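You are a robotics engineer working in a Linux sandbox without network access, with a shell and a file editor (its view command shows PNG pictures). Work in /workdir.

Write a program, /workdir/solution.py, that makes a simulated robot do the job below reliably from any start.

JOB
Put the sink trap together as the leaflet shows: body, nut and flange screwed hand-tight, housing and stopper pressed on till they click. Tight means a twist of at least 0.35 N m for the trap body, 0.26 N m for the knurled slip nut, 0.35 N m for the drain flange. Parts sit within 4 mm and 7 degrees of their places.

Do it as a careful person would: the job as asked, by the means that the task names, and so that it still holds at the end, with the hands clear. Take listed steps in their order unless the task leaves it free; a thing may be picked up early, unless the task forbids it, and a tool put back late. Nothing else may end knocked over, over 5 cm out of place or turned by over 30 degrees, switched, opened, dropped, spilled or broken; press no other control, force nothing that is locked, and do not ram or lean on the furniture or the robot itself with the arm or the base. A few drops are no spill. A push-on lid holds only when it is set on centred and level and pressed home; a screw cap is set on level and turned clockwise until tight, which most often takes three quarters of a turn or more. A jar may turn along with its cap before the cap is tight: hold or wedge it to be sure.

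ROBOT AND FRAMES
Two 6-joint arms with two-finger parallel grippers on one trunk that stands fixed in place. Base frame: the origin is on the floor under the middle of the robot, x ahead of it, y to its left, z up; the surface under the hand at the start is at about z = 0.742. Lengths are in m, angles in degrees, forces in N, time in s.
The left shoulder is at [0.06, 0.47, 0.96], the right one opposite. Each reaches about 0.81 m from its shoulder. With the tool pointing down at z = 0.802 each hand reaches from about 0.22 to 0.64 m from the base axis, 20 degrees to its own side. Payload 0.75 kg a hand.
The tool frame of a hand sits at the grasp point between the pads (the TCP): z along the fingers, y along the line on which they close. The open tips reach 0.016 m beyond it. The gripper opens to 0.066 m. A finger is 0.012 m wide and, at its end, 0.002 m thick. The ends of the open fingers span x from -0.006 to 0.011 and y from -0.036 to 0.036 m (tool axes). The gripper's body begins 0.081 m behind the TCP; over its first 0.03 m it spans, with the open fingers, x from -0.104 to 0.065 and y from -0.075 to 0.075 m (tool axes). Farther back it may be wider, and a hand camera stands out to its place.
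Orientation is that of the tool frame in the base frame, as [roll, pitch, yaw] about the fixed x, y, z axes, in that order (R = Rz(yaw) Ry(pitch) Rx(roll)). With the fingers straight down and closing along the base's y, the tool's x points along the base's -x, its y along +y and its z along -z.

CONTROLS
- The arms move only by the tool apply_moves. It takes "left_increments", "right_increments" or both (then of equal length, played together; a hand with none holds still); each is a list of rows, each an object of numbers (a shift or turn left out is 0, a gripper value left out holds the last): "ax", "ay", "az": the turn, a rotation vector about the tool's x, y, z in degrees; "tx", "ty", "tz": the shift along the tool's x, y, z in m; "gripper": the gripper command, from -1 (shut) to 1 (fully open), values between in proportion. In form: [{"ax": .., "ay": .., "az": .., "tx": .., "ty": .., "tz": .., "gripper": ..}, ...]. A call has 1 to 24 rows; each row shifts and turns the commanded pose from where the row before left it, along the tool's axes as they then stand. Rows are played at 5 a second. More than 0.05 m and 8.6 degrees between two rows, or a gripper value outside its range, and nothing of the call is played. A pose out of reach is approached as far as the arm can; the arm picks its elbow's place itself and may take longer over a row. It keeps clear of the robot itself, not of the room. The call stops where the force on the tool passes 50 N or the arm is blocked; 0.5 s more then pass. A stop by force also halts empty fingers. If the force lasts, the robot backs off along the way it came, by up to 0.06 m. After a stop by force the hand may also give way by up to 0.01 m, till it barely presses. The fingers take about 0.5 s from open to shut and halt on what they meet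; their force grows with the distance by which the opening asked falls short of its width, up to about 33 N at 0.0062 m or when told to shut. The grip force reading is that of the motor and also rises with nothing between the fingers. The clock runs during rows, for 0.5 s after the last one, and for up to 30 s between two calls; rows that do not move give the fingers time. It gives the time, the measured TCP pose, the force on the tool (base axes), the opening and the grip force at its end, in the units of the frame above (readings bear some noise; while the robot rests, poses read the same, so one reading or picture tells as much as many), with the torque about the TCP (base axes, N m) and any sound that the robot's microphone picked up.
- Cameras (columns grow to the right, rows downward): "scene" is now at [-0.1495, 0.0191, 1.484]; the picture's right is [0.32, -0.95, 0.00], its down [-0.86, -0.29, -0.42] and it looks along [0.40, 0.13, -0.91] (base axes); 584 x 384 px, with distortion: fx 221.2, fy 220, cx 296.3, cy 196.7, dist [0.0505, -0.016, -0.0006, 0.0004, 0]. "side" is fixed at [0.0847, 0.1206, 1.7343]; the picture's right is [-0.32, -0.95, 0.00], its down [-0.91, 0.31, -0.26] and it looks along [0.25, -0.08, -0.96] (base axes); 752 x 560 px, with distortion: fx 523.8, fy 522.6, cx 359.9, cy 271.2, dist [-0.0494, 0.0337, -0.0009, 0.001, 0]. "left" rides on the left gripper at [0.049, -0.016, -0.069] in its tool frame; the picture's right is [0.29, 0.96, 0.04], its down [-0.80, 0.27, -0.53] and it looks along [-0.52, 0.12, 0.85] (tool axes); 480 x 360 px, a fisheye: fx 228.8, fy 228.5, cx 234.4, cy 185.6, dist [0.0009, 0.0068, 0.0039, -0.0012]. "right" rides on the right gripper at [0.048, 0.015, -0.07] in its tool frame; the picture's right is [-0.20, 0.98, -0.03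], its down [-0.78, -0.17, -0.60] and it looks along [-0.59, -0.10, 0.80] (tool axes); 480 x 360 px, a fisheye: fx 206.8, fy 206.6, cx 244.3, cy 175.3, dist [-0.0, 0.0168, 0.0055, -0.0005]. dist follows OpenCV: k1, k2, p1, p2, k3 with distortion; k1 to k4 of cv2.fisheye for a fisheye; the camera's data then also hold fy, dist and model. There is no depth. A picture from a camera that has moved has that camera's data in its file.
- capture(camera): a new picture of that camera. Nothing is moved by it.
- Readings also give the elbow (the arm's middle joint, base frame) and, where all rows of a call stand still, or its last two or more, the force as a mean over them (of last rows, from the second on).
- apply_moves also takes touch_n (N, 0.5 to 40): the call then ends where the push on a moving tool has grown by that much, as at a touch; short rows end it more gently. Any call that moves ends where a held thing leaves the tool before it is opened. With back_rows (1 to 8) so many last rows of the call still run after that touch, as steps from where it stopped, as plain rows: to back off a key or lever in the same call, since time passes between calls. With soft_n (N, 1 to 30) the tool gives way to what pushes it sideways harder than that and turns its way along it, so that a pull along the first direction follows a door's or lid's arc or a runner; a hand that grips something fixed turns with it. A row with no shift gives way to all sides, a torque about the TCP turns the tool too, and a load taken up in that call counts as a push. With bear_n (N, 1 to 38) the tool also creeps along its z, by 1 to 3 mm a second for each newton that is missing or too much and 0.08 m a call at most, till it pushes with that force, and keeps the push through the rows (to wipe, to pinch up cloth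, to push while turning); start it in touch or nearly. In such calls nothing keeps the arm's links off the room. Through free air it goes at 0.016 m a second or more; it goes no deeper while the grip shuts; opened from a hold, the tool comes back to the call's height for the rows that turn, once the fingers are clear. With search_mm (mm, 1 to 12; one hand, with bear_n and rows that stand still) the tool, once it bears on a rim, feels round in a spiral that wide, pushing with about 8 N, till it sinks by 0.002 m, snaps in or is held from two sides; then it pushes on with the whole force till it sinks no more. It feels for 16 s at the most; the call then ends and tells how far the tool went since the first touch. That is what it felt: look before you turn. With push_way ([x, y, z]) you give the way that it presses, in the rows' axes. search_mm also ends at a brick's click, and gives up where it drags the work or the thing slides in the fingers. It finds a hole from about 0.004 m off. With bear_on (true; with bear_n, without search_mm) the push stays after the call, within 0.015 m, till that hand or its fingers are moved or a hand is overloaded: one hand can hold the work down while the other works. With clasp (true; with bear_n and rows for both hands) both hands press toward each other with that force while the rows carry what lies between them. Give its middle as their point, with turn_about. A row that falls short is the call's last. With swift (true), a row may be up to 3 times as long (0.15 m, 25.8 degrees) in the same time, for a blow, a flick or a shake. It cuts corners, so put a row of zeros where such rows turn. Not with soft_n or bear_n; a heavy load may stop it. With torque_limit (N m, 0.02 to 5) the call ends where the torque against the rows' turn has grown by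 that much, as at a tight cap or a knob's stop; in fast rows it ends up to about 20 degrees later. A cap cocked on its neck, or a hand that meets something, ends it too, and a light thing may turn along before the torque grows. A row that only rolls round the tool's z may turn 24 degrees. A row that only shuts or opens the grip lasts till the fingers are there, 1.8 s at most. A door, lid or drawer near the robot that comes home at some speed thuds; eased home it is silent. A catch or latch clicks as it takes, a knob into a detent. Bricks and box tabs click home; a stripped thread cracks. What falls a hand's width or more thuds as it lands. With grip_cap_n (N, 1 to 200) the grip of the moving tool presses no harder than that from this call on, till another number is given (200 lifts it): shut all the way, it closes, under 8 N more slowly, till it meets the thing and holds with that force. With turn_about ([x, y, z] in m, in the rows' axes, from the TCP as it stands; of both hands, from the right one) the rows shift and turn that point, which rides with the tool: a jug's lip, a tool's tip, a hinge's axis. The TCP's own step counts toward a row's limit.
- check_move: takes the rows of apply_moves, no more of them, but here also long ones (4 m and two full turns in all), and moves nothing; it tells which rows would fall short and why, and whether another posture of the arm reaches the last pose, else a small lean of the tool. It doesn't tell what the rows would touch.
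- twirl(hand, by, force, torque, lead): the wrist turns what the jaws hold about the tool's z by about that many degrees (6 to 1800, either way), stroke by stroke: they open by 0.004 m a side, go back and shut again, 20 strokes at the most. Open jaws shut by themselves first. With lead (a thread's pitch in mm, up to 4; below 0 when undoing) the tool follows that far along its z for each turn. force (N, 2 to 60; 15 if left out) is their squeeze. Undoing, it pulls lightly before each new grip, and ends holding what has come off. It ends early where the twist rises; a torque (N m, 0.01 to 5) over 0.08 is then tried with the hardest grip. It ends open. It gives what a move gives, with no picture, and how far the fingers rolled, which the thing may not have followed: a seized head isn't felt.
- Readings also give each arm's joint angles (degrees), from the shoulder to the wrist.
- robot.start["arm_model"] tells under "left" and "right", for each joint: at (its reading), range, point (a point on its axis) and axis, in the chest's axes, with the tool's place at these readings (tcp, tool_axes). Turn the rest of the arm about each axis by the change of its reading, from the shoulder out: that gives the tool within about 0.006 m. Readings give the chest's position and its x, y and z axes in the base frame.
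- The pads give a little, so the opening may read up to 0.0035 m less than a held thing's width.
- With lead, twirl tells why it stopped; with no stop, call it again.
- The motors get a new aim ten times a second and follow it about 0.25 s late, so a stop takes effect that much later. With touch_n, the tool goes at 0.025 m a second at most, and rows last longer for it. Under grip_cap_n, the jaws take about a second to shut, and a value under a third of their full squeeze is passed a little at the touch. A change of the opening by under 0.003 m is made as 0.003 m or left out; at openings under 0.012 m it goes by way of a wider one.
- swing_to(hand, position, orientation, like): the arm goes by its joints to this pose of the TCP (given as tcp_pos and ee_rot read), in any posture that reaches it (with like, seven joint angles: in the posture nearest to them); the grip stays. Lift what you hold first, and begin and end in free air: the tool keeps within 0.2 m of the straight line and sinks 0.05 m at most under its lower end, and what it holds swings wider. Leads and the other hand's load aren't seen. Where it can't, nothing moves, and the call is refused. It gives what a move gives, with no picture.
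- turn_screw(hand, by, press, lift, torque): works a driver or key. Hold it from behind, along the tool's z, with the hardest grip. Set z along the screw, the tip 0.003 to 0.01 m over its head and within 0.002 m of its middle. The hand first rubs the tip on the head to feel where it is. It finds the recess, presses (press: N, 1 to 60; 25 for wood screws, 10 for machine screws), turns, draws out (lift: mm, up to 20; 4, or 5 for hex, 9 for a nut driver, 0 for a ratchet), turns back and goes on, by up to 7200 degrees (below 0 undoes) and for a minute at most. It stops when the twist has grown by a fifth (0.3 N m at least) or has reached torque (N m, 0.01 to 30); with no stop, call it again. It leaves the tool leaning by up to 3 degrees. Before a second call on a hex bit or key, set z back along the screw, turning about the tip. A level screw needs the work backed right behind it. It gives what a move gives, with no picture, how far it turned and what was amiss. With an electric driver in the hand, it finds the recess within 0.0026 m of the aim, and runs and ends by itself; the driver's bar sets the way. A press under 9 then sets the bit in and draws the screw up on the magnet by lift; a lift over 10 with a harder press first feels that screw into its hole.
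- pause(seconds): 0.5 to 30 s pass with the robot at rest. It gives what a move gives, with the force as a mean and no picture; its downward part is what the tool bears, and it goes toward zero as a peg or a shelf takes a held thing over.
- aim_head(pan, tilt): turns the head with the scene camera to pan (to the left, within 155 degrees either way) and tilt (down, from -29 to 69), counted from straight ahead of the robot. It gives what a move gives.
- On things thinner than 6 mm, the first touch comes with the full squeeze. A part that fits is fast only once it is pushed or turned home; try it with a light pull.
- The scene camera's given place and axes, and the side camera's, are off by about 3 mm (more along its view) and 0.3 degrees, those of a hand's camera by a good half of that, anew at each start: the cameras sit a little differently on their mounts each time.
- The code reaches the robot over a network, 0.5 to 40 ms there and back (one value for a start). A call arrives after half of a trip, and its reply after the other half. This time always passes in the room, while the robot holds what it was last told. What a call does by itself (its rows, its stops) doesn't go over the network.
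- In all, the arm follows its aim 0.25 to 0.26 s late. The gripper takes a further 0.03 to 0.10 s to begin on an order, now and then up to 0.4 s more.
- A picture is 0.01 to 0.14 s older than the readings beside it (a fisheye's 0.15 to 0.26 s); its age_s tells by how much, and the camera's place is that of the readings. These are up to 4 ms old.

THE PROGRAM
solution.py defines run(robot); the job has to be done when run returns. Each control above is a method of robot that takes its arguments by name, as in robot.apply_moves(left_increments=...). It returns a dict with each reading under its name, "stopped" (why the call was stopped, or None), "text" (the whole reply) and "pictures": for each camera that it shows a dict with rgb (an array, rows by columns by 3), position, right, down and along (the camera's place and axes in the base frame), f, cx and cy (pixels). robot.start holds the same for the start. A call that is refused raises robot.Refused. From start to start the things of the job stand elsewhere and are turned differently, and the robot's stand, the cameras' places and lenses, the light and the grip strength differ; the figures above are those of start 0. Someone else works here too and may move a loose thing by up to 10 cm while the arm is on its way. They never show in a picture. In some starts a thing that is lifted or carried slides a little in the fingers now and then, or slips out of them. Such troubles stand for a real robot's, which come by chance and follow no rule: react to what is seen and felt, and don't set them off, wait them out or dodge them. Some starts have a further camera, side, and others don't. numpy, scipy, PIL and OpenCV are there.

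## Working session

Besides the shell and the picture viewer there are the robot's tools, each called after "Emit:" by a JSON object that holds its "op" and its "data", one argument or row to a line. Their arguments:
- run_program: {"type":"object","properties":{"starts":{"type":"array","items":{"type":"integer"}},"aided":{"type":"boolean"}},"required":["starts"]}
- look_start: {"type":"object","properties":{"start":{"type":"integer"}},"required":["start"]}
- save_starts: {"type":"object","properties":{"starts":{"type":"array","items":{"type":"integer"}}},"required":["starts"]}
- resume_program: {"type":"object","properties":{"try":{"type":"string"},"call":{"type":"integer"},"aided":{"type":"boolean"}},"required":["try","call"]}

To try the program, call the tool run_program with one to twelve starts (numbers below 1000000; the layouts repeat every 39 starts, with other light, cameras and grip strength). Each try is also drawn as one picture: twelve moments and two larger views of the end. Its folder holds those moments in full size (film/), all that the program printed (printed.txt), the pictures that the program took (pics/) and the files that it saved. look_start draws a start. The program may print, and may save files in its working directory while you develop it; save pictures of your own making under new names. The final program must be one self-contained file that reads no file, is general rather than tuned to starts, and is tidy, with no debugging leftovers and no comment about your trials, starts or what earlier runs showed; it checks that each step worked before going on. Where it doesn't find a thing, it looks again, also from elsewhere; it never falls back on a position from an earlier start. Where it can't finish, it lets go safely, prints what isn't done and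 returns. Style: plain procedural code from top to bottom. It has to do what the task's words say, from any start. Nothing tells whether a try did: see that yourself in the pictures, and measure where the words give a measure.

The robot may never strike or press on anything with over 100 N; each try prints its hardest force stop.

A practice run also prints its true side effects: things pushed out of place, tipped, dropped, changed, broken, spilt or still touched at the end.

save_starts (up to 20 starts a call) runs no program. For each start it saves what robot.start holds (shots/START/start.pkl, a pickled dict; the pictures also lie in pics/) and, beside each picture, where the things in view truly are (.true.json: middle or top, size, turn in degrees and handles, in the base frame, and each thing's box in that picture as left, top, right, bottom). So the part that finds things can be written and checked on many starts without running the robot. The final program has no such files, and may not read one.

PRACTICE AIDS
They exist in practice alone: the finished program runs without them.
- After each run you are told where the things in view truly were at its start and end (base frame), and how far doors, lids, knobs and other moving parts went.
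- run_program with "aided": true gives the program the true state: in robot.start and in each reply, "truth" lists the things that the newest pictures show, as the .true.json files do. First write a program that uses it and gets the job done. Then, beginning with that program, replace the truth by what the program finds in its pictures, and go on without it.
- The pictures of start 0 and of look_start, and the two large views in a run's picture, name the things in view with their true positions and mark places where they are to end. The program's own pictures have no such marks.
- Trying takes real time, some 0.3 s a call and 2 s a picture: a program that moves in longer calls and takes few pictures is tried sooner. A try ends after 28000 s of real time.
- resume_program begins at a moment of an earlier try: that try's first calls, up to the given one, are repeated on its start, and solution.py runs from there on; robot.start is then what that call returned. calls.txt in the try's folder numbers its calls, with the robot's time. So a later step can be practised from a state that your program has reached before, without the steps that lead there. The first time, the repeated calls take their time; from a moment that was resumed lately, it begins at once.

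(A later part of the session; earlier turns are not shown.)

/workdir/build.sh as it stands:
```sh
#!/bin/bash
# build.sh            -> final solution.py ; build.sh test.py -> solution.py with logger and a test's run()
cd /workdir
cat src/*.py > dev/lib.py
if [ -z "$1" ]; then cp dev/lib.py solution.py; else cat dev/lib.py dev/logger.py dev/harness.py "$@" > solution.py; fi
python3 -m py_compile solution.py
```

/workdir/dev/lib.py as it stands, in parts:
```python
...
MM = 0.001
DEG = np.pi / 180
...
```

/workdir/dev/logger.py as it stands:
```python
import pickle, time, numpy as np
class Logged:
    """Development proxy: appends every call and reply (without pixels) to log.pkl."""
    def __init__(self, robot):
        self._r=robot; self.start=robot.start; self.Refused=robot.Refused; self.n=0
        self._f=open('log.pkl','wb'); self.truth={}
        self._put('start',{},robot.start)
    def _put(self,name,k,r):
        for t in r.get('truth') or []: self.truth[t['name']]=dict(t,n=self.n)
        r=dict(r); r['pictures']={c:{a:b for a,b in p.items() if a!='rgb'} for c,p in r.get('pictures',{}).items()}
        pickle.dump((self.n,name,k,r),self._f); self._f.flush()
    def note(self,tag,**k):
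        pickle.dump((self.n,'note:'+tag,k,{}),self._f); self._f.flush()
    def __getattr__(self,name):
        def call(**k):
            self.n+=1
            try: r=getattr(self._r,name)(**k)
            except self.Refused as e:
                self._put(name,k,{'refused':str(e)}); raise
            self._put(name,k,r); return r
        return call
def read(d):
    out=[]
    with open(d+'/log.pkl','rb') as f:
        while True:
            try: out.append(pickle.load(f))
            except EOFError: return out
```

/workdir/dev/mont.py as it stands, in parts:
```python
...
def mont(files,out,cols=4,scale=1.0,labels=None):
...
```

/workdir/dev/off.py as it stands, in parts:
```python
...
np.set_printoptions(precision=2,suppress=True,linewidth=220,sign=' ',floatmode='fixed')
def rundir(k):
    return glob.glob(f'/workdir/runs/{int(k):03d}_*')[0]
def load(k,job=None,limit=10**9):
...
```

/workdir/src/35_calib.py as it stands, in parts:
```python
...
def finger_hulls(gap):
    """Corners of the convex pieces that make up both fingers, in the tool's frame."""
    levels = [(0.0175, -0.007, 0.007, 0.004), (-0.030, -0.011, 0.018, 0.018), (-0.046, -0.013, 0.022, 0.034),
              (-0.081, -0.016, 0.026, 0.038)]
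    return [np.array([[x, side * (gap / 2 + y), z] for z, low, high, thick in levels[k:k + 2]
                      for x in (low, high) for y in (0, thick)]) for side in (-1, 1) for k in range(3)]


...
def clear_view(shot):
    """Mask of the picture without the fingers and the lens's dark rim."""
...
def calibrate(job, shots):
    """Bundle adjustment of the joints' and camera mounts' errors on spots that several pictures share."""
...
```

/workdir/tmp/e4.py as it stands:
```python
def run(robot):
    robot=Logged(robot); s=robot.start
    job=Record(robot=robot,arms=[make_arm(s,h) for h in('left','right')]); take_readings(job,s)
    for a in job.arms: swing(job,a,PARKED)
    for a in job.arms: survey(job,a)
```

Emit:
{"op": "run_program", "data": {
  "starts": [0,2,3,5,8,15],
  "aided": true
}}

```text
start 0: the program ran to its end; ended at 86 s after 88 calls; force stops 0; side effects: none; picture: runs/008_start0/film.png
truly, at the start (base frame, m): trap cup middle [0.411, -0.026, 0.771], turned -52.0 degrees; hair strainer middle [0.386, 0.045, 0.773], turned 58.0 degrees; black gasket middle [0.302, 0.276, 0.756], turned 116.0 degrees; inlet pipe middle [0.368, 0.24, 0.782], turned 89.0 degrees; blue slip washer middle [0.308, 0.193, 0.758], turned -88.0 degrees; red basin seal middle [0.308, 0.115, 0.758], turned 96.0 degrees; trap body middle [0.524, 0.009, 0.773], turned -30.0 degrees; knurled slip nut middle [0.409, -0.14, 0.756], turned -90.0 degrees; brass drain housing middle [0.543, -0.103, 0.763], turned -96.0 degrees; drain flange middle [0.318, -0.085, 0.757], turned 48.0 degrees; pop-up stopper middle [0.338, -0.29, 0.76], turned 163.0 degrees; plumbing board middle [0.38, -0.004, 0.748], turned -88.0 degrees
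truly, at the end (base frame, m): trap cup middle [0.411, -0.026, 0.771], turned -52.0 degrees; hair strainer middle [0.386, 0.045, 0.773], turned 58.0 degrees; black gasket middle [0.302, 0.276, 0.756], turned 116.0 degrees; inlet pipe middle [0.368, 0.24, 0.782], turned 89.0 degrees; blue slip washer middle [0.308, 0.193, 0.758], turned -88.0 degrees; red basin seal middle [0.308, 0.115, 0.758], turned 96.0 degrees; trap body middle [0.524, 0.009, 0.773], turned -30.0 degrees; knurled slip nut middle [0.409, -0.14, 0.756], turned -90.0 degrees; brass drain housing middle [0.543, -0.103, 0.763], turned -96.0 degrees; drain flange middle [0.318, -0.085, 0.757], turned 48.0 degrees; pop-up stopper middle [0.338, -0.29, 0.76], turned 163.0 degrees; coral towel middle [0.593, -0.519, 0.763], its own corners [[0.548, -0.408, 0.748], [0.514, -0.517, 0.748], [0.499, -0.637, 0.749], [0.581, -0.426, 0.784]], 29% lying open

start 2: the program ran to its end; ended at 83 s after 88 calls; force stops 0; side effects: none; picture: runs/008_start2/film.png
truly, at the start (base frame, m): trap cup middle [0.419, -0.024, 0.779], turned -100.0 degrees; hair strainer middle [0.484, -0.032, 0.781], turned 93.0 degrees; black gasket middle [0.4, 0.291, 0.76], turned -69.0 degrees; inlet pipe middle [0.552, 0.211, 0.791], turned -22.0 degrees; blue slip washer middle [0.393, 0.201, 0.762], turned 109.0 degrees; red basin seal middle [0.385, 0.122, 0.762], turned -94.0 degrees; trap body middle [0.345, -0.085, 0.781], turned -104.0 degrees; knurled slip nut middle [0.561, 0.022, 0.761], turned 38.0 degrees; brass drain housing middle [0.553, -0.133, 0.772], turned 160.0 degrees; drain flange middle [0.487, -0.179, 0.762], turned -21.0 degrees; pop-up stopper middle [0.271, -0.243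, 0.76], turned -157.0 degrees; plumbing board middle [0.442, -0.003, 0.752], turned -94.0 degrees; sink trap leaflet middle [0.754, -0.028, 0.878], turned -91.0 degrees
truly, at the end (base frame, m): trap cup middle [0.419, -0.024, 0.779], turned -100.0 degrees; hair strainer middle [0.484, -0.032, 0.781], turned 93.0 degrees; black gasket middle [0.4, 0.291, 0.76], turned -69.0 degrees; inlet pipe middle [0.552, 0.211, 0.791], turned -22.0 degrees; blue slip washer middle [0.393, 0.201, 0.762], turned 109.0 degrees; red basin seal middle [0.385, 0.122, 0.762], turned -94.0 degrees; trap body middle [0.345, -0.085, 0.781], turned -104.0 degrees; knurled slip nut middle [0.561, 0.022, 0.761], turned 38.0 degrees; brass drain housing middle [0.553, -0.133, 0.772], turned 160.0 degrees; drain flange middle [0.487, -0.179, 0.762], turned -21.0 degrees; pop-up stopper middle [0.271, -0.243, 0.76], turned -157.0 degrees; coral towel middle [0.594, -0.549, 0.767], its own corners [[0.561, -0.434, 0.752], [0.516, -0.539, 0.752], [0.488, -0.656, 0.753], [0.592, -0.455, 0.788]], 29% lying open

start 3: the program ran to its end; ended at 84 s after 88 calls; force stops 0; side effects: none; picture: runs/008_start3/film.png
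truly, at the start (base frame, m): trap cup middle [0.469, 0.057, 0.768], turned 173.0 degrees; hair strainer middle [0.421, -0.045, 0.77], turned -40.0 degrees; black gasket middle [0.376, 0.32, 0.753], turned -92.0 degrees; inlet pipe middle [0.556, 0.24, 0.779], turned 4.0 degrees; blue slip washer middle [0.373, 0.232, 0.754], turned 101.0 degrees; red basin seal middle [0.38, 0.151, 0.754], turned -94.0 degrees; trap body middle [0.533, -0.061, 0.77], turned -4.0 degrees; knurled slip nut middle [0.577, 0.015, 0.752], turned 119.0 degrees; brass drain housing middle [0.316, 0.072, 0.762], turned 29.0 degrees; drain flange middle [0.285, -0.064, 0.747], turned 36.0 degrees; pop-up stopper middle [0.445, -0.314, 0.75], turned 37.0 degrees; plumbing board middle [0.443, 0.036, 0.744], turned -90.0 degrees
truly, at the end (base frame, m): trap cup middle [0.469, 0.057, 0.768], turned 173.0 degrees; hair strainer middle [0.421, -0.045, 0.77], turned -40.0 degrees; black gasket middle [0.376, 0.32, 0.753], turned -92.0 degrees; inlet pipe middle [0.556, 0.24, 0.779], turned 4.0 degrees; blue slip washer middle [0.373, 0.232, 0.754], turned 101.0 degrees; red basin seal middle [0.38, 0.151, 0.754], turned -94.0 degrees; trap body middle [0.533, -0.061, 0.77], turned -4.0 degrees; knurled slip nut middle [0.577, 0.015, 0.752], turned 119.0 degrees; brass drain housing middle [0.316, 0.072, 0.762], turned 29.0 degrees; drain flange middle [0.285, -0.064, 0.747], turned 36.0 degrees; pop-up stopper middle [0.445, -0.314, 0.75], turned 37.0 degrees; coral towel middle [0.633, -0.498, 0.759], its own corners [[0.593, -0.385, 0.743], [0.554, -0.493, 0.744], [0.535, -0.612, 0.745], [0.624, -0.404, 0.78]], 29% lying open

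start 5: the program ran to its end; ended at 83 s after 88 calls; force stops 0; side effects: none; picture: runs/008_start5/film.png
truly, at the start (base frame, m): trap cup middle [0.473, -0.094, 0.761], turned -72.0 degrees; hair strainer middle [0.36, -0.013, 0.763], turned -67.0 degrees; black gasket middle [0.399, 0.25, 0.745], turned -99.0 degrees; inlet pipe middle [0.563, 0.1, 0.772], turned 41.0 degrees; blue slip washer middle [0.389, 0.167, 0.746], turned -112.0 degrees; red basin seal middle [0.386, 0.094, 0.747], turned 92.0 degrees; trap body middle [0.46, -0.261, 0.763], turned 32.0 degrees; knurled slip nut middle [0.265, -0.219, 0.743], turned -146.0 degrees; brass drain housing middle [0.54, -0.257, 0.755], turned 100.0 degrees; drain flange middle [0.334, -0.208, 0.746], turned -24.0 degrees; pop-up stopper middle [0.483, -0.393, 0.743], turned 84.0 degrees; plumbing board middle [0.435, -0.032, 0.737], turned -96.0 degrees; sink trap leaflet middle [0.747, -0.153, 0.863], turned -105.0 degrees; coral towel middle [0.564, -0.584, 0.752], its own corners [[0.536, -0.468, 0.736], [0.486, -0.571, 0.737], [0.453, -0.687, 0.738], [0.565, -0.49, 0.773]], 29% lying open
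truly, at the end (base frame, m): trap cup middle [0.473, -0.094, 0.761], turned -72.0 degrees; hair strainer middle [0.36, -0.013, 0.763], turned -67.0 degrees; black gasket middle [0.399, 0.25, 0.745], turned -99.0 degrees; inlet pipe middle [0.563, 0.1, 0.772], turned 41.0 degrees; blue slip washer middle [0.389, 0.167, 0.746], turned -112.0 degrees; red basin seal middle [0.386, 0.094, 0.747], turned 92.0 degrees; trap body middle [0.46, -0.261, 0.763], turned 32.0 degrees; knurled slip nut middle [0.265, -0.219, 0.743], turned -146.0 degrees; brass drain housing middle [0.54, -0.257, 0.755], turned 100.0 degrees; drain flange middle [0.334, -0.208, 0.746], turned -24.0 degrees; pop-up stopper middle [0.483, -0.393, 0.743], turned 84.0 degrees; coral towel middle [0.564, -0.584, 0.752], its own corners [[0.536, -0.468, 0.736], [0.486, -0.571, 0.737], [0.453, -0.687, 0.738], [0.565, -0.49, 0.773]], 29% lying open

start 8: the program ran to its end; ended at 82 s after 88 calls; force stops 0; side effects: none; picture: runs/008_start8/film.png
truly, at the start (base frame, m): trap cup middle [0.364, 0.025, 0.766], turned -126.0 degrees; hair strainer middle [0.499, -0.007, 0.768], turned -85.0 degrees; black gasket middle [0.386, 0.293, 0.747], turned 72.0 degrees; inlet pipe middle [0.448, 0.115, 0.779], turned 81.0 degrees; blue slip washer middle [0.379, 0.207, 0.749], turned 104.0 degrees; red basin seal middle [0.378, 0.122, 0.75], turned 87.0 degrees; trap body middle [0.54, -0.11, 0.768], turned -159.0 degrees; knurled slip nut middle [0.3, -0.148, 0.748], turned 178.0 degrees; brass drain housing middle [0.548, -0.266, 0.759], turned 67.0 degrees; drain flange middle [0.377, -0.077, 0.75], turned 38.0 degrees; pop-up stopper middle [0.292, -0.247, 0.753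], turned 22.0 degrees; plumbing board middle [0.44, -0.001, 0.739], turned -93.0 degrees
truly, at the end (base frame, m): trap cup middle [0.364, 0.025, 0.766], turned -126.0 degrees; hair strainer middle [0.499, -0.007, 0.768], turned -85.0 degrees; black gasket middle [0.386, 0.293, 0.747], turned 72.0 degrees; inlet pipe middle [0.448, 0.115, 0.779], turned 81.0 degrees; blue slip washer middle [0.379, 0.207, 0.749], turned 104.0 degrees; red basin seal middle [0.378, 0.122, 0.75], turned 87.0 degrees; trap body middle [0.54, -0.11, 0.768], turned -159.0 degrees; knurled slip nut middle [0.3, -0.148, 0.748], turned 178.0 degrees; brass drain housing middle [0.548, -0.266, 0.759], turned 67.0 degrees; drain flange middle [0.377, -0.077, 0.75], turned 38.0 degrees; pop-up stopper middle [0.292, -0.247, 0.753], turned 22.0 degrees; coral towel middle [0.6, -0.545, 0.754], its own corners [[0.566, -0.43, 0.738], [0.522, -0.535, 0.739], [0.495, -0.653, 0.74], [0.596, -0.451, 0.775]], 29% lying open

start 15: the program ran to its end; ended at 83 s after 88 calls; force stops 0; side effects: none; picture: runs/008_start15/film.png
truly, at the start (base frame, m): trap cup middle [0.439, 0.06, 0.781], turned 40.0 degrees; hair strainer middle [0.5, 0.092, 0.783], turned -117.0 degrees; black gasket middle [0.374, 0.274, 0.762], turned -86.0 degrees; inlet pipe middle [0.311, 0.137, 0.793], turned -28.0 degrees; blue slip washer middle [0.37, 0.196, 0.764], turned 98.0 degrees; red basin seal middle [0.367, 0.112, 0.764], turned 88.0 degrees; trap body middle [0.527, -0.007, 0.783], turned -160.0 degrees; knurled slip nut middle [0.556, -0.195, 0.763], turned -154.0 degrees; brass drain housing middle [0.37, -0.099, 0.774], turned 128.0 degrees; drain flange middle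 [0.344, -0.192, 0.764], turned -88.0 degrees; pop-up stopper middle [0.254, -0.226, 0.766], turned -92.0 degrees; plumbing board middle [0.428, -0.009, 0.754], turned -92.0 degrees
truly, at the end (base frame, m): trap cup middle [0.439, 0.06, 0.781], turned 40.0 degrees; hair strainer middle [0.5, 0.092, 0.783], turned -117.0 degrees; black gasket middle [0.374, 0.274, 0.762], turned -86.0 degrees; inlet pipe middle [0.311, 0.137, 0.793], turned -28.0 degrees; blue slip washer middle [0.37, 0.196, 0.764], turned 98.0 degrees; red basin seal middle [0.367, 0.112, 0.764], turned 88.0 degrees; trap body middle [0.527, -0.007, 0.783], turned -160.0 degrees; knurled slip nut middle [0.556, -0.195, 0.763], turned -154.0 degrees; brass drain housing middle [0.37, -0.099, 0.774], turned 128.0 degrees; drain flange middle [0.344, -0.192, 0.764], turned -88.0 degrees; pop-up stopper middle [0.254, -0.226, 0.766], turned -92.0 degrees; coral towel middle [0.594, -0.551, 0.769], its own corners [[0.558, -0.436, 0.753], [0.515, -0.543, 0.754], [0.491, -0.661, 0.755], [0.589, -0.457, 0.79]], 29% lying open
```

```bash
cd /workdir && sed -i 's#def rundir(k):#def rundir(k):\n    if isinstance(k,str) and "_" in k: return "/workdir/runs/%03d_start%s"%(int(k.split("_")[0]),k.split("_")[1])#' dev/off.py && ls runs/008_start0/pics | head -40 && python3 dev/mont.py 7 0.55 $(ls runs/008_start0/pics/*.png | grep -v 000_) && cat dev/mont.py
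```

```text
000_left.json
000_left.png
000_right.json
000_right.png
000_scene.json
000_scene.png
000_side.json
000_side.png
006_left.json
006_left.png
009_left.json
009_left.png
013_left.json
013_left.png
016_left.json
016_left.png
019_left.json
019_left.png
023_left.json
023_left.png
026_left.json
026_left.png
030_left.json
030_left.png
033_left.json
033_left.png
037_left.json
037_left.png
040_left.json
040_left.png
044_left.json
044_left.png
047_left.json
047_left.png
051_left.json
051_left.png
056_right.json
056_right.png
059_right.json
059_right.png
import sys,cv2,numpy as np,glob,os
def mont(files,out,cols=4,scale=1.0,labels=None):
    ims=[cv2.imread(f) if isinstance(f,str) else f.copy() for f in files]
    h=max(i.shape[0] for i in ims);w=max(i.shape[1] for i in ims)
    rows=(len(ims)+cols-1)//cols; M=np.zeros((rows*h,cols*w,3),np.uint8)
    for k,i in enumerate(ims):
        t=labels[k] if labels else os.path.basename(files[k]) if isinstance(files[k],str) else ''
        cv2.putText(i,t,(3,14),0,.5,(0,255,255),1)
        M[k//cols*h:k//cols*h+i.shape[0],k%cols*w:k%cols*w+i.shape[1]]=i
    if scale!=1: M=cv2.resize(M,None,fx=scale,fy=scale,interpolation=cv2.INTER_AREA if scale<1 else cv2.INTER_CUBIC)
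    cv2.imwrite(out,M)
if __name__=='__main__':
    mont(sys.argv[3:],'tmp/m.png',int(sys.argv[1]),float(sys.argv[2]))
```

View /workdir/tmp/m.png

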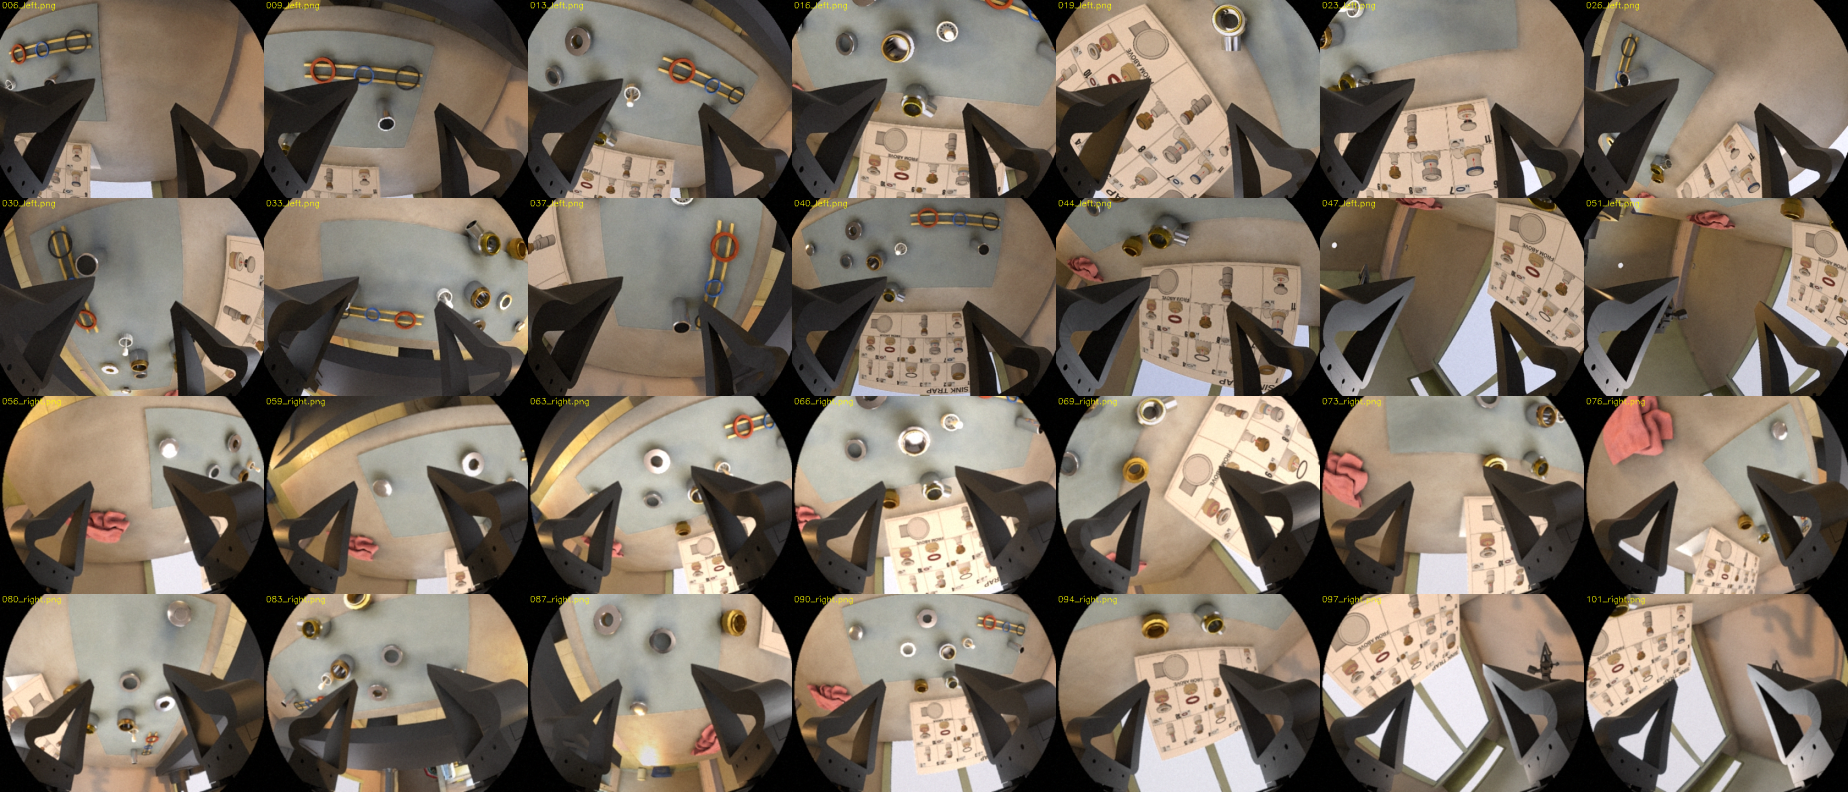

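View /workdir/runs/008_start0/film.png

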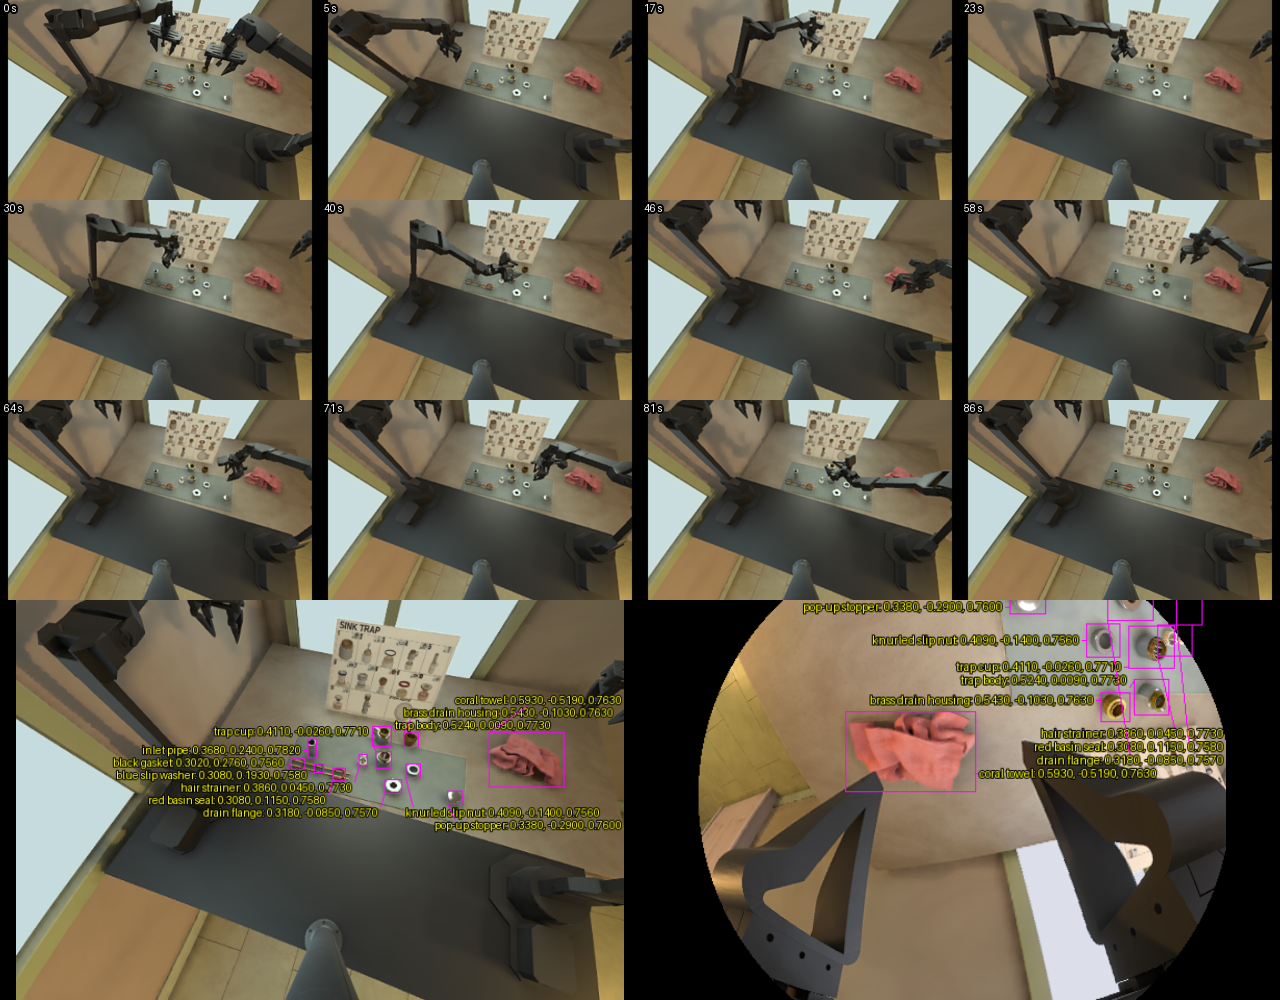

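```bash
cd /workdir && python3 - <<'E'
import re
s=open('src/35_calib.py').read()
s=s.replace('''    levels = [(0.0175, -0.007, 0.007, 0.004), (-0.030, -0.011, 0.018, 0.018), (-0.046, -0.013, 0.022, 0.034),
              (-0.081, -0.016, 0.026, 0.038)]
    return [np.array([[x, side * (gap / 2 + y), z] for z, low, high, thick in levels[k:k + 2]
                      for x in (low, high) for y in (0, thick)]) for side in (-1, 1) for k in range(3)]''','''    levels = np.array([(17, -1, 10, 3), (0, -9, 14, 9), (-56, -34, 28, 30), (-80, -34, 28, 36)]) * MM
    return [np.array([[x, side * (gap / 2 + y), z] for z, low, high, thick in levels[k:k + 2]
                      for x in (low, high) for y in (0, thick)]) for side in (-1, 1) for k in range(3)]''')
open('src/35_calib.py','w').write(s)
E
./build.sh tmp/e4.py; rm tmp/g1.pkl tmp/ba1.pkl
cat > tmp/c1.py <<'E'
import sys; sys.path.insert(0,'/workdir/dev')
from off import *
for k in sys.argv[1:]:
    job,shots=load(k); t=time.time(); r=calibrate(job,shots)
    print(k,'t %.1f'%(time.time()-t),'miss %.3f'%r.miss,len(r.points),r.count.astype(int))
    sd=np.sqrt(np.diag(np.linalg.inv(r.firmness)))[:30]
    u=np.r_[[DEG]*9,[MM]*3,[DEG]*3]
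    for i,a in enumerate(job.arms): print(a.errors/u); 
    print('sd',sd[:15]/u)
    pickle.dump(([a.errors for a in job.arms],[s.read for s in shots],r),open(f'tmp/cal_{k}.pkl','wb'))
ims=[]
for s in (shots[1],shots[15]):
    im=s.rgb[...,::-1].copy(); c=clear_view(s); im[c==0,1]=np.minimum(im[c==0,1].astype(int)+50,255); ims.append(im)
mont(ims,'tmp/m.png',2,1.5)
E
python3 tmp/c1.py 8_0 8_2 8_3 8_5 8_8 8_15
```

```text
8_0 t 2.0 miss 0.243 564 [  29   49   83  141  111   73   55   49    3    8  203  160  150  108   10    9   53  161   99   47   53   10    3    6  120  168  202  163]
[-1.11  0.09 -0.10  3.15 -0.06  1.83  0.13 -0.31  0.07 -0.78  0.42  0.45 -0.20  0.11  0.01]
[-0.62 -0.27  0.28  1.69  0.23  2.17  0.18 -0.22 -0.82  1.32  0.56 -2.26 -0.24  0.14  0.01]
sd [ 0.04  0.16  0.17  0.04  0.09  0.20  0.15  0.55  0.35  0.19  0.25  0.37  0.03  0.03  0.20]
8_2 t 1.8 miss 0.232 512 [   4   26   53  101   50   38   47   40    6   14  114  115  116   83    5   31   66  186  129   86   63   11    7    8  168  151  196  146]
[-0.48  0.13 -0.32  0.61 -1.37  3.57  0.13 -0.15 -0.31 -0.90  1.47 -0.81 -0.06 -0.09  0.00]
[-1.19 -0.31  0.77  2.35 -1.19  4.11  0.00 -0.21 -0.54 -0.03  1.53 -1.85 -0.06 -0.13  0.00]
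sd [ 0.04  0.16  0.18  0.04  0.09  0.20  0.16  0.57  0.35  0.21  0.25  0.39  0.04  0.04  0.20]
8_3 t 1.5 miss 0.187 375 [  10   34   55  125   79   61   61   27    7   19  113  134  151  115    5   14   35   89   49   37   35    3    8    5   63   90  117   84]
[ 1.33 -1.00  0.52 -2.20  1.28 -0.30  0.29  0.46 -0.43  3.04  1.54 -2.33  0.02 -0.20 -0.02]
[-0.50 -0.51 -0.14  3.09  0.05  1.12  0.18 -0.01 -0.57 -3.24  0.23 -2.55 -0.13  0.19 -0.00]
sd [ 0.04  0.17  0.18  0.04  0.09  0.20  0.16  0.57  0.35  0.21  0.28  0.39  0.04  0.04  0.20]
8_5 t 1.8 miss 0.231 687 [  13   19   74  247   84   83   80   31   13   27  197  255  291  263   93  127  223  208  143  140   28   30   12   16  199  169  158   44]
[ 0.49  0.00  0.02 -1.39 -0.71  3.62  0.02 -0.57 -0.72 -0.36 -0.96 -2.94  0.04 -0.14  0.02]
[ 0.92  0.54 -0.58 -3.01  0.07 -4.20 -0.18 -0.19  0.50 -1.77  2.89 -0.97  0.06 -0.20 -0.05]
sd [ 0.03  0.16  0.18  0.03  0.08  0.20  0.15  0.55  0.32  0.19  0.23  0.34  0.03  0.03  0.20]
8_8 t 1.7 miss 0.220 637 [   4   14   89  215  110   67   84   47   10   11  182  197  221  194   22   23   84  196  166   92   42   40   13   16  249  189  228  210]
[ 0.85 -0.43  0.71 -0.06  3.13 -0.95 -0.01 -0.13  0.02  3.18  0.99 -2.43  0.04  0.05 -0.02]
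[ 1.13 -0.20 -0.09 -0.89 -0.18  1.87  0.04  0.10 -0.38 -3.10  1.44 -0.00 -0.04  0.06 -0.01]
sd [ 0.04  0.16  0.18  0.03  0.08  0.20  0.16  0.56  0.33  0.20  0.24  0.33  0.03  0.03  0.20]
8_15 t 1.9 miss 0.213 514 [  21   34   65  127   70   45   55   25    2   11  113  126   89   56    6   25   98  233   88   79   33   23    2   10  211  185  252  185]
[-1.94  0.33 -0.38  3.92 -2.60 -3.93  0.04 -0.27 -0.21 -0.92  0.54  1.91 -0.08 -0.03 -0.02]
[ 0.21  0.37 -0.72 -1.96  0.48 -1.87 -0.01  0.13 -0.58 -2.74  1.38  0.70 -0.15  0.04 -0.03]
sd [ 0.04  0.16  0.18  0.04  0.10  0.20  0.15  0.56  0.38  0.21  0.27  0.40  0.04  0.04  0.20]
```

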